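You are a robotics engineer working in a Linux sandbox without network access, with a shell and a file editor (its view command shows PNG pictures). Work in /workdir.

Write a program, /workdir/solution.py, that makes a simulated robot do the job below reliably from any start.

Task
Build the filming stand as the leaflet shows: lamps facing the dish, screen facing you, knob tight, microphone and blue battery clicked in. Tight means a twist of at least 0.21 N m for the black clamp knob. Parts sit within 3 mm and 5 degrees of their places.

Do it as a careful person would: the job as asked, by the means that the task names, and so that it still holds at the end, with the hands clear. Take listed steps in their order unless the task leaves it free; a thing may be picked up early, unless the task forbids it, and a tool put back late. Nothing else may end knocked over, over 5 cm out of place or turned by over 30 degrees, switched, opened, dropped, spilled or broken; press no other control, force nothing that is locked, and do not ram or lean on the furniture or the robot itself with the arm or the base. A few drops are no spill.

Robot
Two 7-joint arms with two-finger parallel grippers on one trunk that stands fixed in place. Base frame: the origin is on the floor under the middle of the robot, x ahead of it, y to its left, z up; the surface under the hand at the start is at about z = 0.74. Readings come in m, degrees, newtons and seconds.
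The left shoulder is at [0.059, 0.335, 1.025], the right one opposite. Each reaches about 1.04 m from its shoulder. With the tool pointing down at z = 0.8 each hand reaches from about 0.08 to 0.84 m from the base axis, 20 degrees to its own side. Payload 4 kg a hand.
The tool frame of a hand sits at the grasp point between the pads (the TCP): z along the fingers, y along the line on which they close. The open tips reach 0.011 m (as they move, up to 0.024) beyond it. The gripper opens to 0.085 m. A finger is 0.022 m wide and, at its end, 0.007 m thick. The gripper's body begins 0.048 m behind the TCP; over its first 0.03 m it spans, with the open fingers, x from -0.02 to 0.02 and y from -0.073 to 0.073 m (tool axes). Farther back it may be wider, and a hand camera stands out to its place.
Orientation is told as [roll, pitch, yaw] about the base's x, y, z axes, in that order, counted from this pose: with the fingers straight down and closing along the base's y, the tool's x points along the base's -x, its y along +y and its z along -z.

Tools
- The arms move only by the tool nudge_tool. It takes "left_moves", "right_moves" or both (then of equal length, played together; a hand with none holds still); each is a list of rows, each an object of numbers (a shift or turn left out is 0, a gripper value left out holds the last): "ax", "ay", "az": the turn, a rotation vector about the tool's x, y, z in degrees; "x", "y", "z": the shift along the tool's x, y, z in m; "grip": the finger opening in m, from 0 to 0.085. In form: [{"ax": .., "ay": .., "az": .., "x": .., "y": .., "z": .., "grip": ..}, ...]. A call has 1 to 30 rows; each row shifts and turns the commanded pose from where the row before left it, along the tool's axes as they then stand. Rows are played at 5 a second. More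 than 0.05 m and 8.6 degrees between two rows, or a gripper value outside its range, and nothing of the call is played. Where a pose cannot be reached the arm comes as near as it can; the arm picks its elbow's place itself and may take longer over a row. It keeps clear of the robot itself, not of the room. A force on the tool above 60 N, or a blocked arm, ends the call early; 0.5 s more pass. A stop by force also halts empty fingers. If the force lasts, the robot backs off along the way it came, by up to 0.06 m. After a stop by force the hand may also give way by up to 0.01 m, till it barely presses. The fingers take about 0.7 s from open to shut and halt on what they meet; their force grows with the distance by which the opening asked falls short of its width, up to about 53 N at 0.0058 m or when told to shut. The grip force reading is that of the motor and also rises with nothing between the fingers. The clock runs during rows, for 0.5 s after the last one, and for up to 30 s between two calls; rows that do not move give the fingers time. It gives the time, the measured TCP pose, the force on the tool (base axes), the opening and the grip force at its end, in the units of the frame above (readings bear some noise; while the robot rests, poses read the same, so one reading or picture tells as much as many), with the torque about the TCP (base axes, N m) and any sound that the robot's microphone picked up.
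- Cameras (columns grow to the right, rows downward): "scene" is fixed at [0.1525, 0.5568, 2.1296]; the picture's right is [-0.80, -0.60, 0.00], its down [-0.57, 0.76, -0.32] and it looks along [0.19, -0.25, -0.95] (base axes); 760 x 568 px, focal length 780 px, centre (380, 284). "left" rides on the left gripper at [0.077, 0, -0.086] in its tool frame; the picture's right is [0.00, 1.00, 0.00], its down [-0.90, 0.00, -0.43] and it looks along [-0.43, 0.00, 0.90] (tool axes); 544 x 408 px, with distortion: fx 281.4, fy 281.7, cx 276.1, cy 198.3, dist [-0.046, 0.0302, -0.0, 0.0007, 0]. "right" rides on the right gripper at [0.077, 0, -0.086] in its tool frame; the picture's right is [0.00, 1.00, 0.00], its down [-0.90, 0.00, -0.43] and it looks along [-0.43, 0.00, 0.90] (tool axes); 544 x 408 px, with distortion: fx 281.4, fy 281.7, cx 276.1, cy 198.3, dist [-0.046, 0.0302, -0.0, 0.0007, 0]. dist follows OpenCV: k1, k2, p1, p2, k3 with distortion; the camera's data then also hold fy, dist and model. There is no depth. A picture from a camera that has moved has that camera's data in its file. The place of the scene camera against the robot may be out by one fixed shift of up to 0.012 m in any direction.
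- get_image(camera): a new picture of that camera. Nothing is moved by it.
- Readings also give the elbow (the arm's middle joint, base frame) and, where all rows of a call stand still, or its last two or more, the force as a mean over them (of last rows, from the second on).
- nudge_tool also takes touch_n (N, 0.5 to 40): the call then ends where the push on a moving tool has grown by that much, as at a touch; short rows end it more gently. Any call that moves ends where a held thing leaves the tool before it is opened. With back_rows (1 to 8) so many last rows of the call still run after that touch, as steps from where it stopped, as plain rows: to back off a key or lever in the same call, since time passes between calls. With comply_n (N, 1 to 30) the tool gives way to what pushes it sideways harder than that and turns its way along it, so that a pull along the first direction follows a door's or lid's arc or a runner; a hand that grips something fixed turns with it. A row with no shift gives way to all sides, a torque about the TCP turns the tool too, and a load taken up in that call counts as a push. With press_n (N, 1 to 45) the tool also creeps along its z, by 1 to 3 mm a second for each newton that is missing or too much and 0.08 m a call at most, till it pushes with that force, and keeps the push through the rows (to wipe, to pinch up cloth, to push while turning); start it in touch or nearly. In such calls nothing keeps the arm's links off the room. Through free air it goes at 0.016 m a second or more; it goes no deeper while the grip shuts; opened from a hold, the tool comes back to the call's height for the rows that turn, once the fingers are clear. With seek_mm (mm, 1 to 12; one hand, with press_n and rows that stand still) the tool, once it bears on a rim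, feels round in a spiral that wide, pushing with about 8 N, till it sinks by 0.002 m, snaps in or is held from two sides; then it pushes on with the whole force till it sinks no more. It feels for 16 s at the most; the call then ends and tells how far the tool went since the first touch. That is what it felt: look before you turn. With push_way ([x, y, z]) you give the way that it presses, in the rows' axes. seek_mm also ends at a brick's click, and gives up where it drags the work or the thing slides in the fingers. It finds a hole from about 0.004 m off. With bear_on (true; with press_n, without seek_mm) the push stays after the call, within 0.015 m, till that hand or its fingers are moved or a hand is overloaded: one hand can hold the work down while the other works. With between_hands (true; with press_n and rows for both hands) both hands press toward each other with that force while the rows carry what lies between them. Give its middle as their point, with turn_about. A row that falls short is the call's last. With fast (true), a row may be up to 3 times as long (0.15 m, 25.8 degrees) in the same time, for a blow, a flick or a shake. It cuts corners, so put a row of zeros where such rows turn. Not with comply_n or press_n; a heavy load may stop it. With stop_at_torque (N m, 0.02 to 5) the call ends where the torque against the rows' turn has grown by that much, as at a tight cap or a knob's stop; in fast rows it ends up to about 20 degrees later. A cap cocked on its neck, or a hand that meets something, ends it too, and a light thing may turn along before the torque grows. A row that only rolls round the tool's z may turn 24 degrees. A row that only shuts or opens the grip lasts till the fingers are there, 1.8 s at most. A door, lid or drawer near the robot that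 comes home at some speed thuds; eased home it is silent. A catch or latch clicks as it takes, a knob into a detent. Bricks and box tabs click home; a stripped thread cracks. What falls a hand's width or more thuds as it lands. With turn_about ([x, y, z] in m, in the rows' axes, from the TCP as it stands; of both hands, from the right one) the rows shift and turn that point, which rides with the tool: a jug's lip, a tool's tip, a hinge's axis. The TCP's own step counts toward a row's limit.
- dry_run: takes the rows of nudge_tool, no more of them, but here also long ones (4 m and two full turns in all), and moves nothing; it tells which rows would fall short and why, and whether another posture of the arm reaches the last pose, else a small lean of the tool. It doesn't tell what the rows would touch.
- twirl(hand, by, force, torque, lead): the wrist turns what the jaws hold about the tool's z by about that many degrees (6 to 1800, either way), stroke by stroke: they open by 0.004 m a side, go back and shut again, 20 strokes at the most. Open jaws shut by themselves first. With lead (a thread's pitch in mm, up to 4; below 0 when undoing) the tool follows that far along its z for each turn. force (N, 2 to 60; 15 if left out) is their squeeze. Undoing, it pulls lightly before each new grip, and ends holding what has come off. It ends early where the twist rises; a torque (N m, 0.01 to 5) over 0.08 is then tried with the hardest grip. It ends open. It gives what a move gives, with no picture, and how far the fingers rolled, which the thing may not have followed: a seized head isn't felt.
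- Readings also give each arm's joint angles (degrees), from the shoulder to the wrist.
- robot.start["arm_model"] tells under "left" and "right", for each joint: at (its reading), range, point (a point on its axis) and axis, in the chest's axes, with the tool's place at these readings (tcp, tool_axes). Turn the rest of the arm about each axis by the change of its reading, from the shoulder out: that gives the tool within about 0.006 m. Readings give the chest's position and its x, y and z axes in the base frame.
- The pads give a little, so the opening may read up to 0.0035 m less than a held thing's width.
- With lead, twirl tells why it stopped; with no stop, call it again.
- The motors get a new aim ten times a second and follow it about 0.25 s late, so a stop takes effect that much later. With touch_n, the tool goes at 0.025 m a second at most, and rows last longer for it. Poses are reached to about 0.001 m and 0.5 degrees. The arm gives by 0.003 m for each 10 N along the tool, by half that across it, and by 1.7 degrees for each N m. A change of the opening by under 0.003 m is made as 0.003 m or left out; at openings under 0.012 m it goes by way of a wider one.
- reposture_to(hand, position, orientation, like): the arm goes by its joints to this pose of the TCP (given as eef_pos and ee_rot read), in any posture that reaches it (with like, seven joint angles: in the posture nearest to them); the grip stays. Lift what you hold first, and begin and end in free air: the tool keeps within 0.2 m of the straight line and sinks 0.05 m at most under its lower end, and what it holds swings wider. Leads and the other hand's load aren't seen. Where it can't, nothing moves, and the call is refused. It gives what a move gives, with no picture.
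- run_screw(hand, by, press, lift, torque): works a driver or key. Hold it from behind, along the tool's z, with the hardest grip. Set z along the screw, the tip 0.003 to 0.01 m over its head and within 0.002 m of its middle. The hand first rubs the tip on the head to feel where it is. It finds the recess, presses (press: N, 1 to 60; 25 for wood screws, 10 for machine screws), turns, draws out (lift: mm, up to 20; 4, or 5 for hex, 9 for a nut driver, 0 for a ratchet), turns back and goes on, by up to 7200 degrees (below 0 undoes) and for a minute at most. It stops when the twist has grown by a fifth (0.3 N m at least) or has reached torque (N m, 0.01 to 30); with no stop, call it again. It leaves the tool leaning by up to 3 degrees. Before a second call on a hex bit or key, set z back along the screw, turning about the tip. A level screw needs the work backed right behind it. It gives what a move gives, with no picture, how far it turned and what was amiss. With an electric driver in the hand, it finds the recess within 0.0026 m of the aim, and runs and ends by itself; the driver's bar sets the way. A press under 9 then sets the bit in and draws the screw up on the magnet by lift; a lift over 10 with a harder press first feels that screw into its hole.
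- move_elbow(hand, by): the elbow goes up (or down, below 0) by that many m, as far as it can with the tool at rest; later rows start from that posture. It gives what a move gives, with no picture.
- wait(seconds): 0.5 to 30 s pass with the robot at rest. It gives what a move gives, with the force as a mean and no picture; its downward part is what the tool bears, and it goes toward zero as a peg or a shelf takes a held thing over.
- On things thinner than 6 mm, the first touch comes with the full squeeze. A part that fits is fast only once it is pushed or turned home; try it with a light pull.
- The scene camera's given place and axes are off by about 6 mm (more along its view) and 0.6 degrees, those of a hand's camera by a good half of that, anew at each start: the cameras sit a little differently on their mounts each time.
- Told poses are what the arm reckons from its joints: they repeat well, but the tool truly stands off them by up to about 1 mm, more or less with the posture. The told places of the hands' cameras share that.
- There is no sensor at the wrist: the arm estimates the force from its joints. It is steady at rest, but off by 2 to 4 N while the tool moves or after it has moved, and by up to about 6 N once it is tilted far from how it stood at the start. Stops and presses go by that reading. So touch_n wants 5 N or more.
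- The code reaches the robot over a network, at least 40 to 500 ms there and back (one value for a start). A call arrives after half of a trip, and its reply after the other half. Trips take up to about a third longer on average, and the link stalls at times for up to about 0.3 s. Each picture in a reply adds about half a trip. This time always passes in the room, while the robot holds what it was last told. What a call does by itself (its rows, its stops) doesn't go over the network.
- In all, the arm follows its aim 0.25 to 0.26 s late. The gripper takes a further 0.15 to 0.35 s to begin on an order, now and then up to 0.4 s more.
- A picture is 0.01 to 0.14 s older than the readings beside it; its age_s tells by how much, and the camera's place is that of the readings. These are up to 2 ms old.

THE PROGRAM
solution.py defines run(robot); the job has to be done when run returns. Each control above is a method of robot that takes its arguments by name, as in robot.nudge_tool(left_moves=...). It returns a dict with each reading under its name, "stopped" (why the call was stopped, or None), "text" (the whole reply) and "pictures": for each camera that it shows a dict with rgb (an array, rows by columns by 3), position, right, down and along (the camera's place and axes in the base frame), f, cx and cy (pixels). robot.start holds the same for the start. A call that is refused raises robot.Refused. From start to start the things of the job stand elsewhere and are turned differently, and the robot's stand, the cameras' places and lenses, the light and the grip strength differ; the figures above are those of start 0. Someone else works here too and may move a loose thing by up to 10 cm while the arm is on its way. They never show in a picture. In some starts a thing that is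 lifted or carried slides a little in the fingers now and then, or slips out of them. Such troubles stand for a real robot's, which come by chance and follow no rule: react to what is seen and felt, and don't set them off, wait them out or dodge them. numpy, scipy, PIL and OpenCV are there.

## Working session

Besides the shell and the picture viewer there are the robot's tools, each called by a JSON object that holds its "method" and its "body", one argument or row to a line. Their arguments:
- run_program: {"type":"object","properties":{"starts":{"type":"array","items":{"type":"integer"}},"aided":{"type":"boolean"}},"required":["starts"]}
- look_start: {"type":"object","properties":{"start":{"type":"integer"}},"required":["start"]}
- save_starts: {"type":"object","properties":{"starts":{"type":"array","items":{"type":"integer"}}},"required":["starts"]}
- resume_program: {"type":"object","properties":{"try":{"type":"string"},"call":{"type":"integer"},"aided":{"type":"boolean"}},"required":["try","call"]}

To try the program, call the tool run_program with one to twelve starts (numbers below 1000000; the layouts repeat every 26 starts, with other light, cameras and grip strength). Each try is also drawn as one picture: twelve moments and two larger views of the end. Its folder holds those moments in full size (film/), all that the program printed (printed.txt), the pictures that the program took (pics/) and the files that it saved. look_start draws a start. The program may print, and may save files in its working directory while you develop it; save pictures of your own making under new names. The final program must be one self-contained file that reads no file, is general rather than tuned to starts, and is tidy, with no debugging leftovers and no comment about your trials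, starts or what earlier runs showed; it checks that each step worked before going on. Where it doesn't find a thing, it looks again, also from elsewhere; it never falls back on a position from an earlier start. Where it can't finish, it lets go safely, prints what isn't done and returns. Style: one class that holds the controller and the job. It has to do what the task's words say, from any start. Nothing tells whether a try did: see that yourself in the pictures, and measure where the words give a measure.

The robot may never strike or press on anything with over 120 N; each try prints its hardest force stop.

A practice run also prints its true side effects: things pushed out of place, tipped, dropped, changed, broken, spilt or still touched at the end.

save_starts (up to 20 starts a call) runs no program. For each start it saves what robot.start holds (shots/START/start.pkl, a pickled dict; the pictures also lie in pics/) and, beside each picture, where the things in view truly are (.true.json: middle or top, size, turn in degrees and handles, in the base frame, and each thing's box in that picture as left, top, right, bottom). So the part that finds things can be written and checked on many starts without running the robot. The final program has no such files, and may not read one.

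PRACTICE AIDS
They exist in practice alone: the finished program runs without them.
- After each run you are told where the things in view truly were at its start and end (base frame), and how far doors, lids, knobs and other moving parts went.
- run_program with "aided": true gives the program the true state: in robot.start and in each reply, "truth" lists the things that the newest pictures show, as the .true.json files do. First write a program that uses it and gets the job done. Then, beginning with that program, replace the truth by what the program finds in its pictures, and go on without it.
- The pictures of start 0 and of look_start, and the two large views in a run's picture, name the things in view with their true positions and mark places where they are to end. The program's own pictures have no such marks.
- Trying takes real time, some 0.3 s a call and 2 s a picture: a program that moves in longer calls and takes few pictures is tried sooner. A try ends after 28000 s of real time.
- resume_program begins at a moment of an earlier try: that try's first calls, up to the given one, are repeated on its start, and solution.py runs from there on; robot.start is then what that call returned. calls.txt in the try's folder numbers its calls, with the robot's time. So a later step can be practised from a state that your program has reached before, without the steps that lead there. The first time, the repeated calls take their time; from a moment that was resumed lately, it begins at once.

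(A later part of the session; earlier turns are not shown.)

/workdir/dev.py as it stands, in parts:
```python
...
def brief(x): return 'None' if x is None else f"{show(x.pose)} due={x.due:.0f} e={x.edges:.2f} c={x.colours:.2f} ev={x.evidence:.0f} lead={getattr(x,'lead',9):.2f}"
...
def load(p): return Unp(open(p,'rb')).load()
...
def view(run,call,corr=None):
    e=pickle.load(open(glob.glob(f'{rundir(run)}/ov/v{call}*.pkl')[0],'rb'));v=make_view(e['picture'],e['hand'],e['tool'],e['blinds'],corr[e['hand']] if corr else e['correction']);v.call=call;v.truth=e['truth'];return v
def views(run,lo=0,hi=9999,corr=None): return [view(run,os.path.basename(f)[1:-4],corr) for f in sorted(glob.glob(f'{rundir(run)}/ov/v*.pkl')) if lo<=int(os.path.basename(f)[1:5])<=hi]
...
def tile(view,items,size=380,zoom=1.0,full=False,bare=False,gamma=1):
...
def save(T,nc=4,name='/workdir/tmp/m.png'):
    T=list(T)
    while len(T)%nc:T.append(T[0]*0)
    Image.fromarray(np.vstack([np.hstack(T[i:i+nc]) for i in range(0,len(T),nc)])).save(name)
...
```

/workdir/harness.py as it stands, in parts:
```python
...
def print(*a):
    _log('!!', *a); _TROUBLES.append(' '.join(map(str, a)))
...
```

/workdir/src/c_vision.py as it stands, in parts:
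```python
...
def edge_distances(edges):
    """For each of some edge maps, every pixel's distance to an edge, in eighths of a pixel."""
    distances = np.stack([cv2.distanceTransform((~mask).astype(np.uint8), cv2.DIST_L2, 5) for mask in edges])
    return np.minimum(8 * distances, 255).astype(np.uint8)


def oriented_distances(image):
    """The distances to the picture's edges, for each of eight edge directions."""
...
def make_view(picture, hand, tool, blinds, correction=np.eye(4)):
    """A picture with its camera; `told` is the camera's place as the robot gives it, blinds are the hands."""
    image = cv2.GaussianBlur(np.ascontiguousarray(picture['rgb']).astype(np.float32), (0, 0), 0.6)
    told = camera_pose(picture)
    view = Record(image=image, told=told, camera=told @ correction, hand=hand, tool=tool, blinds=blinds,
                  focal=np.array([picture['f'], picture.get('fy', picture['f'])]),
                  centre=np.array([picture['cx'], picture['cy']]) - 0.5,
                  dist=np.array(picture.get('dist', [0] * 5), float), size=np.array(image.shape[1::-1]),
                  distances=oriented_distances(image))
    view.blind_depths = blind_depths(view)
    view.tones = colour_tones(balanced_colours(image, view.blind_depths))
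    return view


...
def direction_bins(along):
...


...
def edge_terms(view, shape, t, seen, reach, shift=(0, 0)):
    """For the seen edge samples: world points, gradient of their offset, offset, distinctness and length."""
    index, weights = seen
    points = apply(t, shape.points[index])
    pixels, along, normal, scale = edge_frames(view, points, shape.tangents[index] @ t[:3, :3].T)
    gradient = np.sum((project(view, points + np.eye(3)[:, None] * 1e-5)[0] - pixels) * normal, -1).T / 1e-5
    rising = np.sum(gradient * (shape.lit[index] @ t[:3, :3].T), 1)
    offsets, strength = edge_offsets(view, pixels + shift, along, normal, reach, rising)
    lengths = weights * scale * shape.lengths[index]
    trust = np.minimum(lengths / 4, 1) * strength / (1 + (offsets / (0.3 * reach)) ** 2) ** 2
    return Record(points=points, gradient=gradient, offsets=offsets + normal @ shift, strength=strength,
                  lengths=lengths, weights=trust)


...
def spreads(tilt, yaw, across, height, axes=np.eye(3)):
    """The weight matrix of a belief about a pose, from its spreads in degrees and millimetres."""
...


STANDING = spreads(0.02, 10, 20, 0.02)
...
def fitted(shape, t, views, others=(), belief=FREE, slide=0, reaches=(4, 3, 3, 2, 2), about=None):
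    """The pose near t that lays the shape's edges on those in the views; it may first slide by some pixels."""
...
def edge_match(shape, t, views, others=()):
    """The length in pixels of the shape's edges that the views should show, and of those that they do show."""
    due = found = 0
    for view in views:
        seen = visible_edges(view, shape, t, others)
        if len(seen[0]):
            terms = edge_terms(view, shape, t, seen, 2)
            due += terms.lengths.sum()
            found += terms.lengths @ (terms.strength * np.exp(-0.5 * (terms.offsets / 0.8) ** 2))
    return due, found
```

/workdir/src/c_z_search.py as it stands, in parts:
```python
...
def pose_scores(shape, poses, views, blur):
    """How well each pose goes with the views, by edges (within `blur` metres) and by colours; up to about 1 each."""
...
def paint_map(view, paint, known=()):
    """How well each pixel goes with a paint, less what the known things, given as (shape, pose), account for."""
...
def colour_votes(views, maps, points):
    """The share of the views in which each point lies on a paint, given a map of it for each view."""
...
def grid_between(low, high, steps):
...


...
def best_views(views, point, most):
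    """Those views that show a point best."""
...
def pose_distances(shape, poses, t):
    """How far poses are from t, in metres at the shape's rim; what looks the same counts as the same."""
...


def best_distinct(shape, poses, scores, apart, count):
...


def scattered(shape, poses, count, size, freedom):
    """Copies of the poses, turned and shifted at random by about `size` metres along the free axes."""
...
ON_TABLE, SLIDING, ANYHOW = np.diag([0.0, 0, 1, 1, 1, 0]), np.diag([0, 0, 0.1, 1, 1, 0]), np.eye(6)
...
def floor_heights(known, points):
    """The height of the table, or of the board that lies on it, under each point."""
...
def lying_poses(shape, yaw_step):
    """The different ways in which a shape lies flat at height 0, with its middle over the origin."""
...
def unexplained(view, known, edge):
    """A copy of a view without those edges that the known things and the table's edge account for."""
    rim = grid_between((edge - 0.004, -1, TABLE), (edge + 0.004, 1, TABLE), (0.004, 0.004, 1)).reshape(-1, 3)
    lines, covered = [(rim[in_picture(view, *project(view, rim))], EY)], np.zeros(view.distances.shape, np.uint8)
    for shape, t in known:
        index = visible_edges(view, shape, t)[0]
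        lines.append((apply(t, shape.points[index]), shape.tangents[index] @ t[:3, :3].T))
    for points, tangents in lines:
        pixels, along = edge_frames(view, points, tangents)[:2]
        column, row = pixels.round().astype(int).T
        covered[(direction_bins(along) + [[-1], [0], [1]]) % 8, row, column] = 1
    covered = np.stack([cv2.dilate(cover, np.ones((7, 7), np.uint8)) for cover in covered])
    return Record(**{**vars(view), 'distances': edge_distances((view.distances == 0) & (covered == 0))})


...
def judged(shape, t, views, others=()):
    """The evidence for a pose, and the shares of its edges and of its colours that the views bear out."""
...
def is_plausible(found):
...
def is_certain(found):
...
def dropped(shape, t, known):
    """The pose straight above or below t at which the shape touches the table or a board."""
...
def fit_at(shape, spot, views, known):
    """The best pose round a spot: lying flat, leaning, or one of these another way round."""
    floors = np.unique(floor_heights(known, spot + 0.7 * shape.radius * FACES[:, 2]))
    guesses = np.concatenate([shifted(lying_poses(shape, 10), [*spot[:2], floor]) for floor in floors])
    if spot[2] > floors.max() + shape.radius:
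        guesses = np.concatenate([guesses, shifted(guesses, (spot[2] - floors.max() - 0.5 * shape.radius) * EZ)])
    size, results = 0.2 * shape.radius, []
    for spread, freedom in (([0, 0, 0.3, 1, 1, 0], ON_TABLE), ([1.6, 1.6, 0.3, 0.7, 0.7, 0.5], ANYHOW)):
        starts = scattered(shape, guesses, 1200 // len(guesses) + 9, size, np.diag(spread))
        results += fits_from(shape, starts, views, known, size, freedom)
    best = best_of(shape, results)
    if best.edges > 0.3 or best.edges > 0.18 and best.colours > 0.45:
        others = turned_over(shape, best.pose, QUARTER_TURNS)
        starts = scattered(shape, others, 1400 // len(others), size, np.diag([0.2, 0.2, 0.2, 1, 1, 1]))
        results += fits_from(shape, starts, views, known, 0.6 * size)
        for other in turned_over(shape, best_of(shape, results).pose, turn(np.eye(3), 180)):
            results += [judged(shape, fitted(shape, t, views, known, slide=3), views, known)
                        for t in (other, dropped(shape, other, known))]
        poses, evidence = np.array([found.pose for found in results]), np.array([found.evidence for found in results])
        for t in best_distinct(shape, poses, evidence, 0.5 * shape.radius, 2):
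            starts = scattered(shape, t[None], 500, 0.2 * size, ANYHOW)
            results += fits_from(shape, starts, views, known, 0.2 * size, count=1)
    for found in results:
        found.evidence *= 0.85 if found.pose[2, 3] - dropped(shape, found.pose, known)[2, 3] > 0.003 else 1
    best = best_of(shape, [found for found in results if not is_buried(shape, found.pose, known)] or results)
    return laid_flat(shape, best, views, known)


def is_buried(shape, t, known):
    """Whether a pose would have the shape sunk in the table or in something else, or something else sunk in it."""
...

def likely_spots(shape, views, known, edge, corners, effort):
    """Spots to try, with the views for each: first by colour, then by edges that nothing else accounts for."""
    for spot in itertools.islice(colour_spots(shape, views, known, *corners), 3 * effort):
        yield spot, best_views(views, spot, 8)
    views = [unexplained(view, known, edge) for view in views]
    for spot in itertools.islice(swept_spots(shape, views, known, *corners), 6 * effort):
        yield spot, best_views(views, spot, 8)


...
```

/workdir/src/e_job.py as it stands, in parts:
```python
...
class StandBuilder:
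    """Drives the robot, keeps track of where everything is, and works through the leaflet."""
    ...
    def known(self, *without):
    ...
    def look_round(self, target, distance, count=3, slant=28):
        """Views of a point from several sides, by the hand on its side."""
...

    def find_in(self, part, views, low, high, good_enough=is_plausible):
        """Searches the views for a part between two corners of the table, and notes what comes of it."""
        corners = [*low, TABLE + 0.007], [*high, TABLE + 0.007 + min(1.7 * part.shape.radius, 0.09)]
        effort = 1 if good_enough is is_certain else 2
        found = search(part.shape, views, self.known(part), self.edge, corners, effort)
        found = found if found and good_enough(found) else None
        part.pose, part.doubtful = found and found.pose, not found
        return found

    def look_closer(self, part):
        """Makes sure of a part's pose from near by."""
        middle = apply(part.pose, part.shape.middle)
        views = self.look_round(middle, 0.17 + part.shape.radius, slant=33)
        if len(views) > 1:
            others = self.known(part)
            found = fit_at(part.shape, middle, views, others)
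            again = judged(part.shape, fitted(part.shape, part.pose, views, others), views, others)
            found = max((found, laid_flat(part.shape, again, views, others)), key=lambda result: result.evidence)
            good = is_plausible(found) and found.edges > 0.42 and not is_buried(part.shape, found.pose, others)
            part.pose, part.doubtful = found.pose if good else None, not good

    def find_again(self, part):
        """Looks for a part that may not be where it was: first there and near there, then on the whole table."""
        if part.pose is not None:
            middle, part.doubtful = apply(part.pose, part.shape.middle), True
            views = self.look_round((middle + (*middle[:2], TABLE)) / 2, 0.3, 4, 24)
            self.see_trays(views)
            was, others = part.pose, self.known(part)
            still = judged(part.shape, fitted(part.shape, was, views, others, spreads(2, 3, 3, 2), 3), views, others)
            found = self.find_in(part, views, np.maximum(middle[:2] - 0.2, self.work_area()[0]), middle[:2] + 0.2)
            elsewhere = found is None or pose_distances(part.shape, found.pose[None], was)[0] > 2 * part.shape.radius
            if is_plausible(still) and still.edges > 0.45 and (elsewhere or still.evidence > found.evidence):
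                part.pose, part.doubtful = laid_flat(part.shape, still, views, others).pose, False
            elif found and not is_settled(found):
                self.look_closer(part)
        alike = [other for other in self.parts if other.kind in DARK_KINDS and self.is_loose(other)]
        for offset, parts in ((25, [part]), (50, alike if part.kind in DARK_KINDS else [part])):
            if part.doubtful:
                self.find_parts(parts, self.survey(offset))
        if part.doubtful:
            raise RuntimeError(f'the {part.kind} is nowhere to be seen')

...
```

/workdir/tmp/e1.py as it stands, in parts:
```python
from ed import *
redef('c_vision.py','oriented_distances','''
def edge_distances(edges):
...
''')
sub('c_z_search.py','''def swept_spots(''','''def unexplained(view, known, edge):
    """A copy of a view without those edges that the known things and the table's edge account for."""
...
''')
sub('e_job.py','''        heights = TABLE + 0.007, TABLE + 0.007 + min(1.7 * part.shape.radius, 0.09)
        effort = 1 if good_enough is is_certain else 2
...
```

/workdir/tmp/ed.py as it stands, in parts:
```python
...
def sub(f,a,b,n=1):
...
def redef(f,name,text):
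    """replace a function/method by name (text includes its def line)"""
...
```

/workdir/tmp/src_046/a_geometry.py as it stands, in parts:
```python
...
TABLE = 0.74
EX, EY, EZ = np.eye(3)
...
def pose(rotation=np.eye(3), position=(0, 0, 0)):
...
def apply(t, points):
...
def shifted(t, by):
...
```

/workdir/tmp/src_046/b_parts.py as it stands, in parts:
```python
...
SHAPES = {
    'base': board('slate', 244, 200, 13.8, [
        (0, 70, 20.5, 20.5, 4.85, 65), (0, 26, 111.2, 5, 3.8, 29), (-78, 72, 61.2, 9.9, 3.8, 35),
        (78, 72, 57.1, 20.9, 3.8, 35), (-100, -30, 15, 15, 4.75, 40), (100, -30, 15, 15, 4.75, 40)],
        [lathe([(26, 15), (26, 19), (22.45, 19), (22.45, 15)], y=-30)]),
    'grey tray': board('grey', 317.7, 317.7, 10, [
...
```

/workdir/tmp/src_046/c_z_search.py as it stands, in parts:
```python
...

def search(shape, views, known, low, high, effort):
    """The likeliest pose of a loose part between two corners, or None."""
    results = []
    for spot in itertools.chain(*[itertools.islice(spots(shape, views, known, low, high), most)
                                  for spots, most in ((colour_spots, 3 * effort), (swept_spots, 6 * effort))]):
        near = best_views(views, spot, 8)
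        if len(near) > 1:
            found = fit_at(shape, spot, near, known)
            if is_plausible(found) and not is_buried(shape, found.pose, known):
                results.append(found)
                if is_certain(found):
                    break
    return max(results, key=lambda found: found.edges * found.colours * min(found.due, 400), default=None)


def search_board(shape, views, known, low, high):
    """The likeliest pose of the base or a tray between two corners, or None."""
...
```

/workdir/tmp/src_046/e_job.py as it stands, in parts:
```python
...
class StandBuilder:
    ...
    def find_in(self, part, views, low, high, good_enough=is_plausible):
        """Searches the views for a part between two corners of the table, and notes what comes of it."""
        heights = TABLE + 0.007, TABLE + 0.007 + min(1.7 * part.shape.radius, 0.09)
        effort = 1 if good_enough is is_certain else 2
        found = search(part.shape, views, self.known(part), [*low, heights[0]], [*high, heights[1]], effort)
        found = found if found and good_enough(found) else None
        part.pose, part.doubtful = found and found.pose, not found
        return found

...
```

```bash
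cd /workdir && cat > tmp/st1.py <<'E'
from rec import *
T=[]
for run,name,p,e in (('047_start29','left_stalk',[667.9,495.5,757],[14.3,-90,75.8]),('047_start70','left_stalk',[619.7,475.6,772],[99.6,-77.7,-9.3]),('047_start73','column',None,None)):
    c=Record(**load(f'runs/{run}/ov/stage_{name}.pkl'));V=views(run,c.first,c.first+30)[:4];sh=SHAPES[c.kind]
    t=fitted(sh,c.there,V,c.known,STANDING,4);print(run,'true',brief(judged(sh,t,V,c.known)))
    T+=[tile(v,[(sh,t)],300,0.6) for v in V[:2]]
    if p:
        f=pose(Rotation.from_euler('xyz',e,degrees=True).as_matrix(),np.array(p)/1000);print('false',brief(judged(sh,f,V,c.known)),is_buried(sh,f,c.known),apply(f,sh.middle))
        T+=[tile(v,[(sh,f)],300,0.6) for v in V[:2]]
    else: T+=[tile(v,[(sh,t)],300,0.9,bare=True) for v in V[2:]]
save(T)
E
python tmp/st1.py; grep -n "def make_shape" -A48 src/a_geometry.py; grep -n "def boxes_hold" -A6 src/a_geometry.py
```

```text
047_start29 true [632.1 359.  750.4] [  -0.1   -0.2 -118.6] due=484 e=0.58 c=0.99 ev=169 lead=9.00
false [667.9 495.5 757. ] [ 90.1 -90.    0. ] due=559 e=0.58 c=0.89 ev=177 lead=9.00 False [0.67 0.45 0.76]
047_start70 true [583.3 430.4 749.9] [  0.1  -0.  -88.8] due=600 e=0.40 c=0.99 ev=96 lead=9.00
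false [619.7 475.6 772. ] [ 99.6 -77.7  -9.3] due=1087 e=0.44 c=0.97 ev=212 lead=9.00 False [0.62 0.43 0.77]
047_start73 true [503.2 252.1 750.1] [   0.     0.2 -151.9] due=1335 e=0.63 c=0.99 ev=519 lead=9.00
287:def make_shape(paint, blocks=(), pockets=(), lathes=(), patches=(), step=2.5, floor=0, folds=1, reversible=False):
288-    """A solid model.  Boards have a floor; folds and reversible tell how it can be turned and look the same."""
289-    edges, skin, solids = [], [], []
290-    if len(blocks):
291-        cuts, solid = filled_cells(blocks, pockets)
292-        edges += cell_edges(cuts, solid)
293-        solids = merged_cells(cuts, solid)
294-        for low, high in blocks:
295-            for points, normal in face_points(low, high, 1.5 * step):
296-                bare = ~within(points + 0.1 * normal, blocks)
297-                for mark in patches:
298-                    bare &= ~under_patch(mark, points)
299-                hole = within(points - 0.1 * normal, pockets)
300-                skin.append((points[bare & ~hole], normal, paint))
301-    for body in lathes:
302-        more_edges, more_skin = lathe_surface(body, paint, 1.5 * step)
303-        edges, skin = edges + more_edges, skin + more_skin
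304-    for mark in patches:
305-        more_edges, more_skin = patch_surface(mark, 1.5 * step)
306-        edges, skin = edges + more_edges, skin + more_skin
307-    skin = [s for s in skin if s[2] and len(s[0])]
308-    start, end, normal, other, kind = map(np.array, zip(*edges))
309-    lengths = np.linalg.norm(end - start, axis=1)
310-    counts = np.maximum((lengths / step).round().astype(int), 1)
311-    line = np.repeat(np.arange(len(counts)), counts)
312-    share = np.concatenate([(np.arange(n) + 0.5) / n for n in counts])
313-    drums = [(*core, *body.centre[:2]) for body in lathes for core in body.cores]
314-    corners = np.vstack([start, end]) * MM
315-    middle = (corners.min(0) + corners.max(0)) / 2
316-    turns = turn(EZ, np.arange(folds) * 360 / folds)
317-    turns = np.concatenate([turns, turn(EY, 180) @ turns]) if reversible else turns
318-    paints = np.concatenate([[list(PAINTS).index(s[2])] * len(s[0]) for s in skin])
319-    tones = PAINT_TABLES[np.unique(paints)].max(0).reshape(-1, 32)
320-    shaded = np.maximum(tones, tones[:, np.minimum(np.arange(32) * 1.25, 31).astype(int)]).ravel()
321-    return Record(
322-        tones=shaded, symmetries=pose(turns, middle - turns @ middle), folds=folds, reversible=reversible,
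323-        points=(start[line] + share[:, None] * (end - start)[line]) * MM, tangents=unit(end - start)[line],
324-        normals=np.stack([normal, other])[:, line], kinds=kind[line], lengths=(lengths / counts)[line] * MM,
325-        lit=lit_sides((start + end) / 2, normal, other, kind, blocks, floor + 1 if floor else np.inf)[line],
326-        skin=np.vstack([s[0] for s in skin]) * MM,
327-        skin_normals=np.vstack([np.broadcast_to(s[1], s[0].shape) for s in skin]),
328-        skin_paints=paints, paint=paint, step=step, floor=floor * MM,
329-        handles=box_set([as_box(b) for b in blocks]), solids=box_set([as_box(b) for b in solids]),
330-        drums=np.array(drums).reshape(-1, 5) * MM,
331-        hull=box_set([as_box(b) for b in blocks] + [b for d in drums for b in drum_boxes(*d)]),
332-        corners=np.unique(corners.round(6), axis=0), middle=middle,
333-        radius=np.linalg.norm(corners - middle, axis=1).max())
334-
335-
362:def boxes_hold(boxes, points, slack=0):
363-    """Whether each point lies in one of the boxes."""
364-    local = (points - boxes.poses[:, None, :3, 3]) @ boxes.poses[:, :3, :3]
365-    return (np.abs(local) < boxes.halves[:, None] - slack).all(-1).any(0)
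366-
367-
368-def boxes_hide(boxes, eye, points, slack=0.4 * MM):/workdir/tmp/st1.py:8: UserWarning: Gimbal lock detected. Setting third angle to zero since it is not possible to uniquely determine all angles.
  f=pose(Rotation.from_euler('xyz',e,degrees=True).as_matrix(),np.array(p)/1000);print('false',brief(judged(sh,f,V,c.known)),is_buried(sh,f,c.known),apply(f,sh.middle))
```

View /workdir/tmp/m.png

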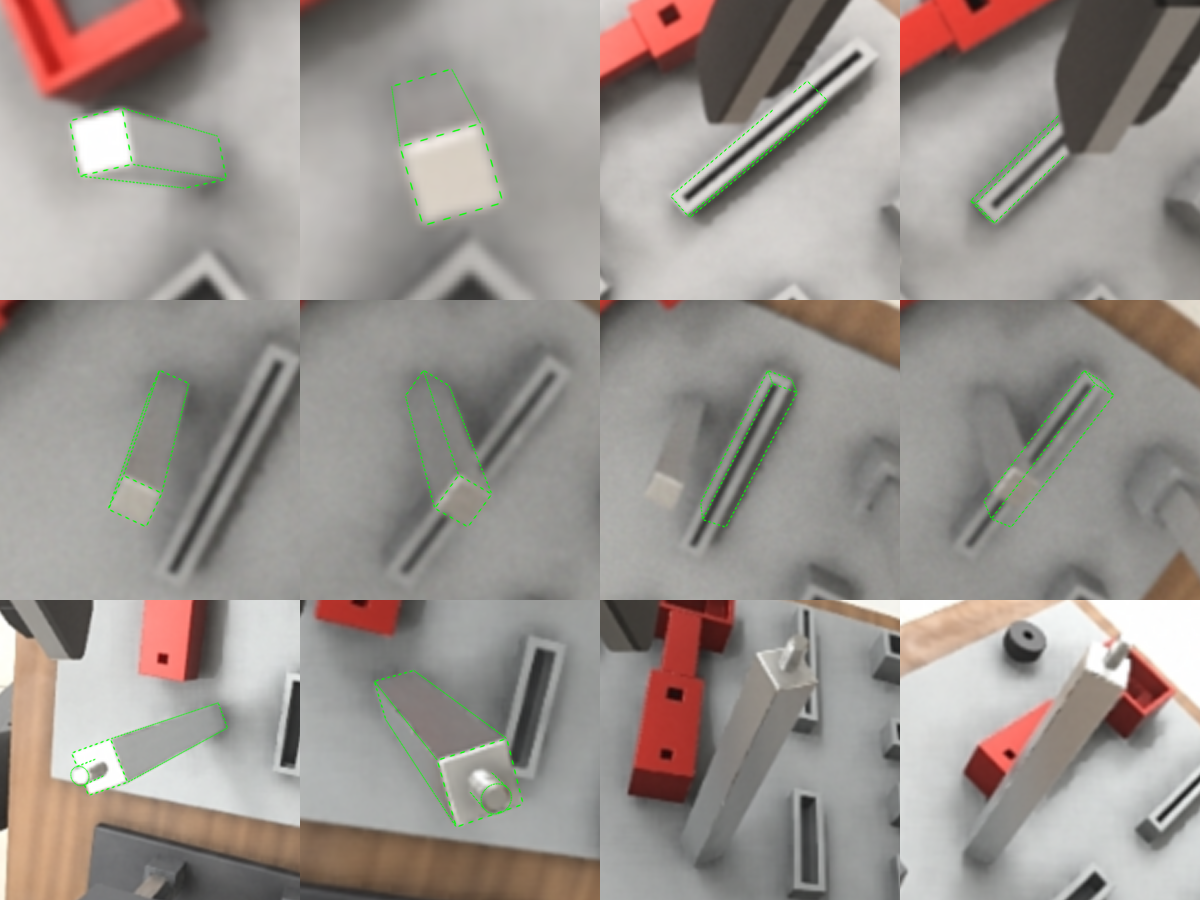

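```bash
cd /workdir && cat > tmp/st2.py <<'E'
from rec import *
import warnings; warnings.filterwarnings('ignore')
from multiprocessing import Pool
def cases():
    out=[]
    for f in sorted(glob.glob('/workdir/runs/04[789]_*/ov/stage_*.pkl')):
        run=f.split('/')[3];name=os.path.basename(f)[6:-4]
        if 'steel' in sys.argv and not('stalk' in name or 'column' in name): continue
        if 'wide' not in sys.argv: out.append((run,name,None))
        if 'local' in sys.argv: continue
        L=[l.split() for l in open(f'/workdir/runs/{run}/log.txt') if l.startswith('SURVEY')]
        if name=='column' and L: out.append((run,name,(int(L[0][1]),int(L[0][2]))))
        if name=='column' and run=='047_start73': out.append((run,name,(459,512)))
        if name=='right_stalk' and run=='047_start67': out.append((run,name,(272,320)))
    return out
def one(a):
    run,name,sv=a
    c=Record(**load(f'/workdir/runs/{run}/ov/stage_{name}.pkl'));sh=SHAPES[c.kind];mid=apply(c.guess,sh.middle)
    V=views(run,*sv)[-22:] if sv else views(run,c.first,c.first+14)[:4]
    b=StandBuilder.__new__(StandBuilder);b.edge=c.edge;b.known=lambda *a:c.known;part=Record(shape=sh,kind=c.kind)
    t0=time.process_time()
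    f=b.find_in(part,V,*(c.area if sv else (np.maximum(mid[:2]-0.2,c.area[0]),mid[:2]+0.2)))
    off=999 if f is None else 1000*pose_distances(sh,f.pose[None],c.there)[0]
    return off<9,f"{'ok ' if off<9 else 'BAD'} {run[9:]} {name:12} {'wide ' if sv else 'local'} {'up ' if abs(c.there[2,2])>0.9 else 'lie'} off={off:.0f} cpu={time.process_time()-t0:.0f} "+(brief(f) if off>=9 else brief(f).split('] ')[-1]),time.process_time()-t0
if __name__=='__main__':
    cv2.setNumThreads(1)
    with Pool(2) as p: R=p.map(one,cases(),1)
    for ok,s,_ in R:
        if not ok or 'all' in sys.argv: print(s)
    print(sum(r[0] for r in R),'of',len(R),'cpu',round(sum(r[2] for r in R)))
E
cd tmp && cat > e2.py <<'E'
from ed import *
sub('c_z_search.py','''    covered = np.stack([cv2.dilate(cover, np.ones((7, 7), np.uint8)) for cover in covered])
    return Record(**{**vars(view), 'distances': edge_distances((view.distances == 0) & (covered == 0))})
''','''    free = np.stack([cv2.dilate(cover, np.ones((7, 7), np.uint8)) for cover in covered]) == 0
    return Record(**{**vars(view), 'free': free, 'distances': edge_distances(free & (view.distances == 0))})
''')
sub('c_vision.py','''                  distances=oriented_distances(image))
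''','''                  distances=oriented_distances(image))
    view.free = np.broadcast_to(True, view.distances.shape)
''')
sub('c_vision.py','''    return Record(points=points, gradient=gradient, offsets=offsets + normal @ shift, strength=strength,
                  lengths=lengths, weights=trust)
''','''    return Record(points=points, gradient=gradient, offsets=offsets + normal @ shift, strength=strength,
                  lengths=lengths, weights=trust, pixels=pixels, along=along)
''')
sub('c_vision.py','''            due += terms.lengths.sum()
            found += terms.lengths @ (terms.strength * np.exp(-0.5 * (terms.offsets / 0.8) ** 2))
''','''            column, row = terms.pixels.round().astype(int).T
            lengths = terms.lengths * view.free[direction_bins(terms.along), row, column]
            due += lengths.sum()
            found += lengths @ (terms.strength * np.exp(-0.5 * (terms.offsets / 0.8) ** 2))
''')
redef('c_z_search.py','likely_spots','')
redef('c_z_search.py','search','''
def search(shape, views, known, low, high, effort):
    """The likeliest pose of a loose part between two corners, or None."""
    results = []
    for spot in itertools.chain(*[itertools.islice(spots(shape, views, known, low, high), most)
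                                  for spots, most in ((colour_spots, 3 * effort), (swept_spots, 6 * effort))]):
        near = best_views(views, spot, 8)
        if len(near) > 1:
            found = fit_at(shape, spot, near, known)
            borne = apply(found.pose, shape.middle)[0] > low[0] - 0.006
            if borne and is_plausible(found) and not is_buried(shape, found.pose, known):
                results.append(found)
                if is_certain(found):
                    break
    return max(results, key=lambda found: found.edges * found.colours * min(found.due, 400), default=None)
''')
sub('e_job.py','''        corners = [*low, TABLE + 0.007], [*high, TABLE + 0.007 + min(1.7 * part.shape.radius, 0.09)]
        effort = 1 if good_enough is is_certain else 2
        found = search(part.shape, views, self.known(part), self.edge, corners, effort)
''','''        heights = TABLE + 0.007, TABLE + 0.007 + min(1.7 * part.shape.radius, 0.09)
        views, effort = self.sifted(views, part), 1 if good_enough is is_certain else 2
        found = search(part.shape, views, self.known(part), [*low, heights[0]], [*high, heights[1]], effort)
''')
sub('e_job.py','''    def find_in(self''','''    def sifted(self, views, part):
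        """The views in which to seek a part: steel has no colour of its own, so known edges must not count for it."""
        steel = part.shape.paint == 'steel'
        return [unexplained(view, self.known(part), self.edge) if steel else view for view in views]

    def find_in(self''')
E
python e2.py && cd .. && export OMP_NUM_THREADS=1 OPENBLAS_NUM_THREADS=1 && time python tmp/st2.py steel all
```

```text
ok  27 column       local up  off=1 cpu=18 due=1137 e=0.52 c=0.99 ev=316 lead=0.52
ok  27 column       wide  up  off=2 cpu=15 due=1931 e=0.54 c=0.99 ev=564 lead=0.04
ok  27 left_stalk   local lie off=2 cpu=1 due=608 e=0.87 c=0.99 ev=392 lead=1.00
ok  27 right_stalk  local lie off=2 cpu=1 due=878 e=0.66 c=1.00 ev=374 lead=0.34
ok  29 left_stalk   local up  off=1 cpu=5 due=463 e=0.58 c=0.99 ev=162 lead=1.00
ok  31 column       local lie off=3 cpu=1 due=1790 e=0.74 c=1.00 ev=881 lead=0.05
ok  31 column       wide  lie off=3 cpu=13 due=2601 e=0.70 c=0.99 ev=1182 lead=0.21
ok  31 left_stalk   local lie off=0 cpu=1 due=988 e=0.65 c=1.00 ev=409 lead=0.37
ok  31 right_stalk  local lie off=6 cpu=1 due=846 e=0.85 c=1.00 ev=519 lead=1.00
ok  33 left_stalk   local up  off=1 cpu=8 due=592 e=0.44 c=0.99 ev=120 lead=1.00
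ok  35 column       local up  off=2 cpu=5 due=1228 e=0.55 c=1.00 ev=377 lead=0.14
BAD 35 column       wide  up  off=999 cpu=28 None
ok  35 left_stalk   local up  off=2 cpu=10 due=637 e=0.49 c=0.99 ev=162 lead=1.00
ok  35 right_stalk  local up  off=1 cpu=9 due=613 e=0.51 c=0.99 ev=166 lead=1.00
BAD 64 column       local lie off=189 cpu=15 [414.9 553.2 760. ] [-83.3 -90.  173. ] due=1575 e=0.49 c=1.00 ev=381 lead=1.00
ok  64 column       wide  lie off=2 cpu=12 due=2260 e=0.68 c=1.00 ev=982 lead=0.08
ok  64 left_stalk   local up  off=3 cpu=8 due=574 e=0.54 c=0.99 ev=174 lead=1.00
ok  64 right_stalk  local lie off=4 cpu=1 due=606 e=0.83 c=0.99 ev=364 lead=1.00
ok  67 left_stalk   local up  off=1 cpu=3 due=537 e=0.59 c=0.99 ev=195 lead=1.00
ok  67 right_stalk  local up  off=1 cpu=3 due=536 e=0.57 c=0.99 ev=180 lead=1.00
ok  67 right_stalk  wide  up  off=1 cpu=7 due=1071 e=0.56 c=1.00 ev=337 lead=1.00
ok  70 column       local up  off=4 cpu=13 due=1372 e=0.45 c=1.00 ev=279 lead=0.28
BAD 70 column       wide  up  off=999 cpu=27 None
ok  70 left_stalk   local up  off=3 cpu=12 due=557 e=0.39 c=0.99 ev=85 lead=1.00
ok  73 column       local up  off=2 cpu=9 due=1038 e=0.60 c=0.99 ev=372 lead=0.48
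BAD 73 column       wide  up  off=999 cpu=27 None
ok  73 left_stalk   local up  off=1 cpu=1 due=566 e=0.54 c=0.99 ev=177 lead=1.00
ok  73 right_stalk  local up  off=1 cpu=5 due=595 e=0.61 c=0.98 ev=221 lead=1.00
ok  75 column       local up  off=4 cpu=15 due=1237 e=0.48 c=0.97 ev=289 lead=0.15
ok  75 column       wide  up  off=3 cpu=28 due=1766 e=0.53 c=0.99 ev=497 lead=0.04
ok  75 left_stalk   local lie off=3 cpu=1 due=910 e=0.67 c=1.00 ev=394 lead=0.12
ok  75 right_stalk  local lie off=4 cpu=1 due=728 e=0.81 c=1.00 ev=424 lead=1.00
28 of 32 cpu 304
real	2m59.924s
user	5m28.766s
sys	0m4.094s
```

```bash
cd /workdir/tmp && cat > e3.py <<'E'
from ed import *
redef('c_z_search.py','swept_spots','''
def swept_spots(shape, views, known, low, high):
    """Places where the shape fits best when it is tried, patch by patch, all over whatever has its paint."""
    step, lying = np.clip(0.22 * shape.radius, 0.006, 0.012), lying_poses(shape, 20)
    points = grid_between(low, high, (step, step, 1)).reshape(-1, 3)
    points[:, 2] = floor_heights(known, points)
    parts = [item for item in known if not item[0].floor]
    probes = points + np.linspace(0.01, np.ptp(shape.corners, axis=0).max() - 0.005, 3)[:, None, None] * EZ
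    points = points[colour_votes(views, (paint_map(view, shape.paint, parts) for view in views), probes).max(0) > 0.3]
    patches, spots = (points[:, :2] // 0.08) @ (1, 100), np.zeros((0, 4))
    for here in (points[patches == number] for number in np.unique(patches)):
        poses, near = shifted(lying, here[:, None]).reshape(-1, 4, 4), best_views(views, here.mean(0), 6)
        for keep, blur in ((12, 0.45 * step), (6, 0.3 * step), (3, 0.18 * step)):
            edges, colours = pose_scores(shape, poses, near, blur)
            scores, tried = edges + 0.5 * np.minimum(colours, 0.4), poses
            best = best_distinct(shape, poses, scores, 0.3 * shape.radius, keep)
            poses = scattered(shape, best, 300 // keep, blur, ON_TABLE)
        spots = np.vstack([spots, np.c_[apply(tried, shape.middle[None])[:, 0], scores]])
    while spots[:, 3].max(initial=0) > 0.15:
        spot = spots[np.argmax(spots[:, 3]), :3]
        spots = spots[np.linalg.norm(spots[:, :2] - spot[:2], axis=1) > 0.8 * shape.radius]
        yield np.r_[spot[:2], floor_heights(known, spot[None]) + 0.015]
''')
E
cp -r ../src src_047b; python e3.py && cd .. && export OMP_NUM_THREADS=1 OPENBLAS_NUM_THREADS=1 && time python tmp/st2.py steel
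```

```text
BAD 64 column       local lie off=23 cpu=14 [415.8 360.7 760.1] [-88.1  80.    1.6] due=1451 e=0.50 c=0.97 ev=366 lead=1.00
BAD 70 column       local up  off=206 cpu=12 [585.5 402.8 918.7] [-179.7    0.2 -151.3] due=1248 e=0.44 c=1.00 ev=249 lead=0.05
30 of 32 cpu 314
real	3m8.240s
user	5m35.632s
sys	0m8.298s
```

```bash
cd /workdir/tmp && cat > e4.py <<'E'
from ed import *
sub('c_z_search.py','''        found.evidence *= 0.85 if found.pose[2, 3] - dropped(shape, found.pose, known)[2, 3] > 0.003 else 1
''','''        resting = -0.012 < found.pose[2, 3] - dropped(shape, found.pose, known)[2, 3] < 0.003
        found.evidence *= 1 if resting else 0.85
''')
sub('e_job.py','''        views = self.look_round(middle, 0.17 + part.shape.radius, slant=33)
''','''        views = self.sifted(self.look_round(middle, 0.17 + part.shape.radius, slant=33), part)
''')
sub('e_job.py','''            was, others = part.pose, self.known(part)
            still = judged(part.shape, fitted(part.shape, was, views, others, spreads(2, 3, 3, 2), 3), views, others)
''','''            was, others = part.pose, self.known(part)
            there = fitted(part.shape, was, views, others, spreads(2, 3, 3, 2), 3)
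            still = judged(part.shape, there, self.sifted(views, part), others)
''')
E
python e4.py && cd .. && cat > tmp/st3.py <<'E'
from rec import *
import re,warnings; warnings.filterwarnings('ignore')
for f in sorted(glob.glob('/workdir/runs/04[789]_*/ov/stage_*.pkl')):
    run=f.split('/')[3];name=os.path.basename(f)[6:-4]
    c=Record(**load(f));sh=SHAPES[c.kind]
    if sh.paint!='steel': continue
    n=0
    for l in open(f'/workdir/runs/{run}/log.txt'):
        m=re.search(r'#(\d+) ',l)
        if m: n=int(m.group(1))
        if n>=c.first and f'> look_closer {c.kind}' in l:
            x=[float(v) for v in re.findall(r'-?\d+\.\d*',l)];t=pose(Rotation.from_euler('xyz',x[3:],degrees=True).as_matrix(),np.array(x[:3])/1000)
            if n>c.first+130: continue
            V=views(run,n+2,n+16)[:3]
            b=StandBuilder.__new__(StandBuilder);b.edge=c.edge;b.known=lambda *a:c.known;b.look_round=lambda *a,**k:V;part=Record(shape=sh,kind=c.kind,pose=t)
            b.look_closer(part);S=b.sifted(V,part)
            d=lambda t:None if t is None else round(1000*pose_distances(sh,t[None],c.there)[0])
            print(run,name,n,'from',d(t),'to',d(part.pose),brief(judged(sh,fitted(sh,t,S,c.known) if part.pose is None else part.pose,S,c.known)))
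E
python tmp/st3.py; W=200 ./tr.sh 047_start27 "right lamp: the right arm" 14 22
```

```text
047_start31 column 524 from 3 to 3 [ 517.1 -100.9  760. ] [ 18.4 -90.   11.8] due=1907 e=0.72 c=1.00 ev=904 lead=9.00
047_start33 left_stalk 308 from 2 to 3 [602.7 309.2 750. ] [ 0.  0. 63.] due=855 e=0.47 c=0.99 ev=199 lead=9.00
047_start35 column 501 from 2 to 2 [574.3 325.5 750. ] [-0.  -0.  84.4] due=908 e=0.54 c=0.99 ev=270 lead=9.00
047_start35 left_stalk 240 from 2 to 1 [665.9 348.8 750. ] [ 0.  -0.  24.7] due=619 e=0.64 c=0.99 ev=251 lead=9.00
047_start35 left_stalk 289 from 90 to 92 [632.2 290.7 750. ] [ 0.  -0.  56.8] due=809 e=0.56 c=0.99 ev=260 lead=9.00
047_start35 right_stalk 289 from 1 to 2 [632.2 290.7 750. ] [ 0.  -0.  56.8] due=809 e=0.56 c=0.99 ev=260 lead=9.00
047_start64 column 428 from 9 to 1 [413.6 367.2 760. ] [-27.2  90.   62.4] due=1249 e=0.60 c=1.00 ev=446 lead=9.00
047_start64 left_stalk 221 from 505 to 505 [ 435.4 -118.3  757. ] [-169.8  -90.  -130.5] due=1146 e=0.61 c=0.98 ev=417 lead=9.00
047_start64 right_stalk 221 from 4 to 2 [ 435.4 -118.2  757. ] [-170.5  -90.  -129.8] due=1146 e=0.61 c=0.98 ev=415 lead=9.00
047_start67 left_stalk 265 from 269 to 256 [468.1 178.1 754.8] [-0.1 -0.3 -0.1] due=288 e=0.76 c=0.98 ev=159 lead=9.00
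047_start67 right_stalk 265 from 249 to None [413.3 207.9 778.2] [109.1 -62.8  68.3] due=486 e=0.06 c=0.67 ev=-62 lead=9.00
047_start70 column 549 from 4 to 4 [586.4 402.6 748.7] [   0.2    0.3 -151.5] due=1252 e=0.47 c=0.99 ev=281 lead=9.00
047_start70 left_stalk 235 from 3 to 2 [583.7 430.2 749. ] [-0.4 -0.  89.5] due=324 e=0.55 c=0.99 ev=108 lead=9.00
047_start70 left_stalk 282 from 13 to 12 [583.6 432.9 749.2] [-0.1 -0.3 10.9] due=536 e=0.48 c=0.99 ev=133 lead=9.00
047_start73 column 451 from 318 to None [674.6 189.4 770.2] [ 51.1  84.  142.7] due=1010 e=0.04 c=0.88 ev=-184 lead=9.00
047_start73 column 506 from 363 to None [684.4 459.8 754.8] [-82.2 -74.6 172.5] due=1177 e=0.19 c=0.81 ev=-52 lead=9.00
047_start75 column 526 from 4 to 3 [628.4 349.9 750. ] [ 0.  -0.  57.8] due=1200 e=0.49 c=0.99 ev=289 lead=9.00
> insert left right lamp [432.7 6.1 824.9][0.6 0 -179.9]
 > line_up left right lamp [432.7 6.1 824.9][0.6 0 -179.9]
 #384 l n=29 p=[433.3 -33 899.2] r=[0 -1 -90] F=[-0.2 0.1 -1.8] w=55.9 g=43 q=[55 36 19 85 -13 60 -123] 
 ~ 0385_088_see_stand_base d=[-0.7 -0.7 0 ][0 0 0.1] due=936 e=0.54 c=0.97
 ~ 0385_089_see_stand_stalk d=[0.4 -0.1 -0 ][-0.1 0.2 0 ] due=108 e=0.69 c=0.95
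 ~ 0385_090_see_held_head d=[0.2 -0.1 -0.2][0.2 -0.2 0.2] due=1877 e=0.61 c=0.78
 #386 l n=3 p=[432.2 -3.7 899 ] r=[0 -0 -90] F=[-0.8 2 -1.7] w=55.9 g=43 q=[54 34 19 89 -13 58 -121] 
 #387 l n=3 {t8} p=[432.5 -2.6 889.8] r=[0 -0 -90] F=[-1.3 -0.1 -0.7] w=55.9 g=43 q=[54 35 19 90 -13 57 -120] 
 ~ 0388_091_see_stand_base d=[-0 0.2 -0 ][0 0 -0.2] due=1213 e=0.56 c=0.93
 ~ 0388_092_see_stand_stalk d=[0.1 -0 -0 ][0 -0 0] due=20 e=0.27 c=0.89
 > look_across left right lamp
 #389 r n=9 F p=[329.7 -20.3 927 ] r=[25 35 -135] F=[-0.8 0.9 0 ] w=85.3 g=0 q=[-52 -44 -97 129 -35 18 8] the right forearm leant on something, up to 7 N
 > unwind right
 #391 r n=7 p=[329.8 -21.1 1100.5] r=[25 35 -135] F=[-0.4 -0.3 0 ] w=85.3 g=0 q=[-37 -39 -68 110 -20 48 6] 
!! right lamp: the right arm has no room to unwind
> free_hand left
 #392 l n=2 p=[432.4 -2.5 899.9] r=[0 -0 -90] F=[0.3 -0.4 -1.4] w=55.9 g=43 q=[54 34 19 89 -13 59 -121] 
 > put_down left [363.3 -139.2 749.7][-0 0 60]
 > unwind left
 #393 l n=8 p=[432.6 -2.4 1101 ] r=[0 -0 -90] F=[-0.3 -0.1 -1.4] w=55.9 g=44 q=[54 26 21 63 -9 92 -124] 
 #394 repos l n=0  p=[430.4 9.5 1081.1] r=[-2 -2 -106] F=[1 -0.5 -2.6] w=55.9 g=44 q=[49 26 17 67 -10 90 -106] 
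 #395 repos l n=0  p=[432 24.4 1065.9] r=[-3 -5 -122] F=[1.3 0 -1.9] w=55.9 g=43 q=[44 26 14 70 -11 88 -88] 
 #396 repos l n=0  p=[436.3 43.5 1053.6] r=[-2 -8 -137] F=[1.3 -1.3 -2.5] w=55.9 g=44 q=[38 26 10 73 -12 87 -71] 
 #397 repos l n=0  p=[443.1 67.7 1044.7] r=[1 -10 -152] F=[0.5 -0.8 -1.7] w=55.9 g=44 q=[33 25 7 75 -12 86 -53] 
 #398 repos l n=0  p=[452.6 95.9 1037.5] r=[4 -10 -166] F=[0.2 0.1 -1.6] w=55.9 g=44 q=[27 25 5 78 -12 84 -35] 
 #399 repos l n=0  p=[464 130 1033.2] r=[8 -9 180] F=[-0.4 -0.2 -2.8] w=55.9 g=44 q=[20 24 2 79 -12 83 -17] 
 #400 repos l n=0  p=[476 168.9 1030.3] r=[10 -6 167] F=[0.4 0.7 -3.6] w=55.9 g=43 q=[14 24 0 80 -11 82 1] 
 #401 repos l n=0  p=[486.5 215.3 1030.2] r=[12 -3 154] F=[1.1 0.9 -1.6] w=55.9 g=43 q=[7 24 -1 81 -10 82 19] 
 #402 repos l n=0  p=[495.5 267.5 1031.7] r=[11 1 143] F=[1 -0.1 -2.5] w=55.9 g=43 q=[0 23 -2 81 -9 81 37] 
 #403 repos l n=0  p=[498.9 326.8 1034.2] r=[9 4 131] F=[-1.2 -0.2 -2.8] w=55.9 g=44 q=[-8 22 -4 82 -7 81 55] 
 #404 repos l n=0  p=[494.7 392.8 1039.7] r=[6 6 120] F=[0.2 0.6 -1.5] w=55.9 g=44 q=[-16 22 -4 81 -6 81 73] 
 #405 repos l n=0  p=[481.1 464.6 1046.2] r=[3 5 110] F=[-0.1 -0.4 -2.2] w=55.9 g=43 q=[-24 21 -4 81 -3 82 91] 
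 #406 repos l n=0  p=[453.8 540 1056.6] r=[1 3 99] F=[0.7 -0.4 -2.5] w=55.9 g=44 q=[-31 20 -2 80 -2 82 111] 
 #407 repos l n=0  p=[409.8 614.6 1069.7] r=[0 0 90] F=[0.4 0.2 -1.4] w=55.9 g=44 q=[-40 20 -1 78 0 83 129] 
!! there is no way for the left hand
> free_hand right
#408 r n=9 F p=[409.6 -445.3 1069.6] r=[0 0 -90] F=[0.3 0.6 -0.3] w=85.3 g=0 q=[-31 9 -15 93 2 79 106] 
```

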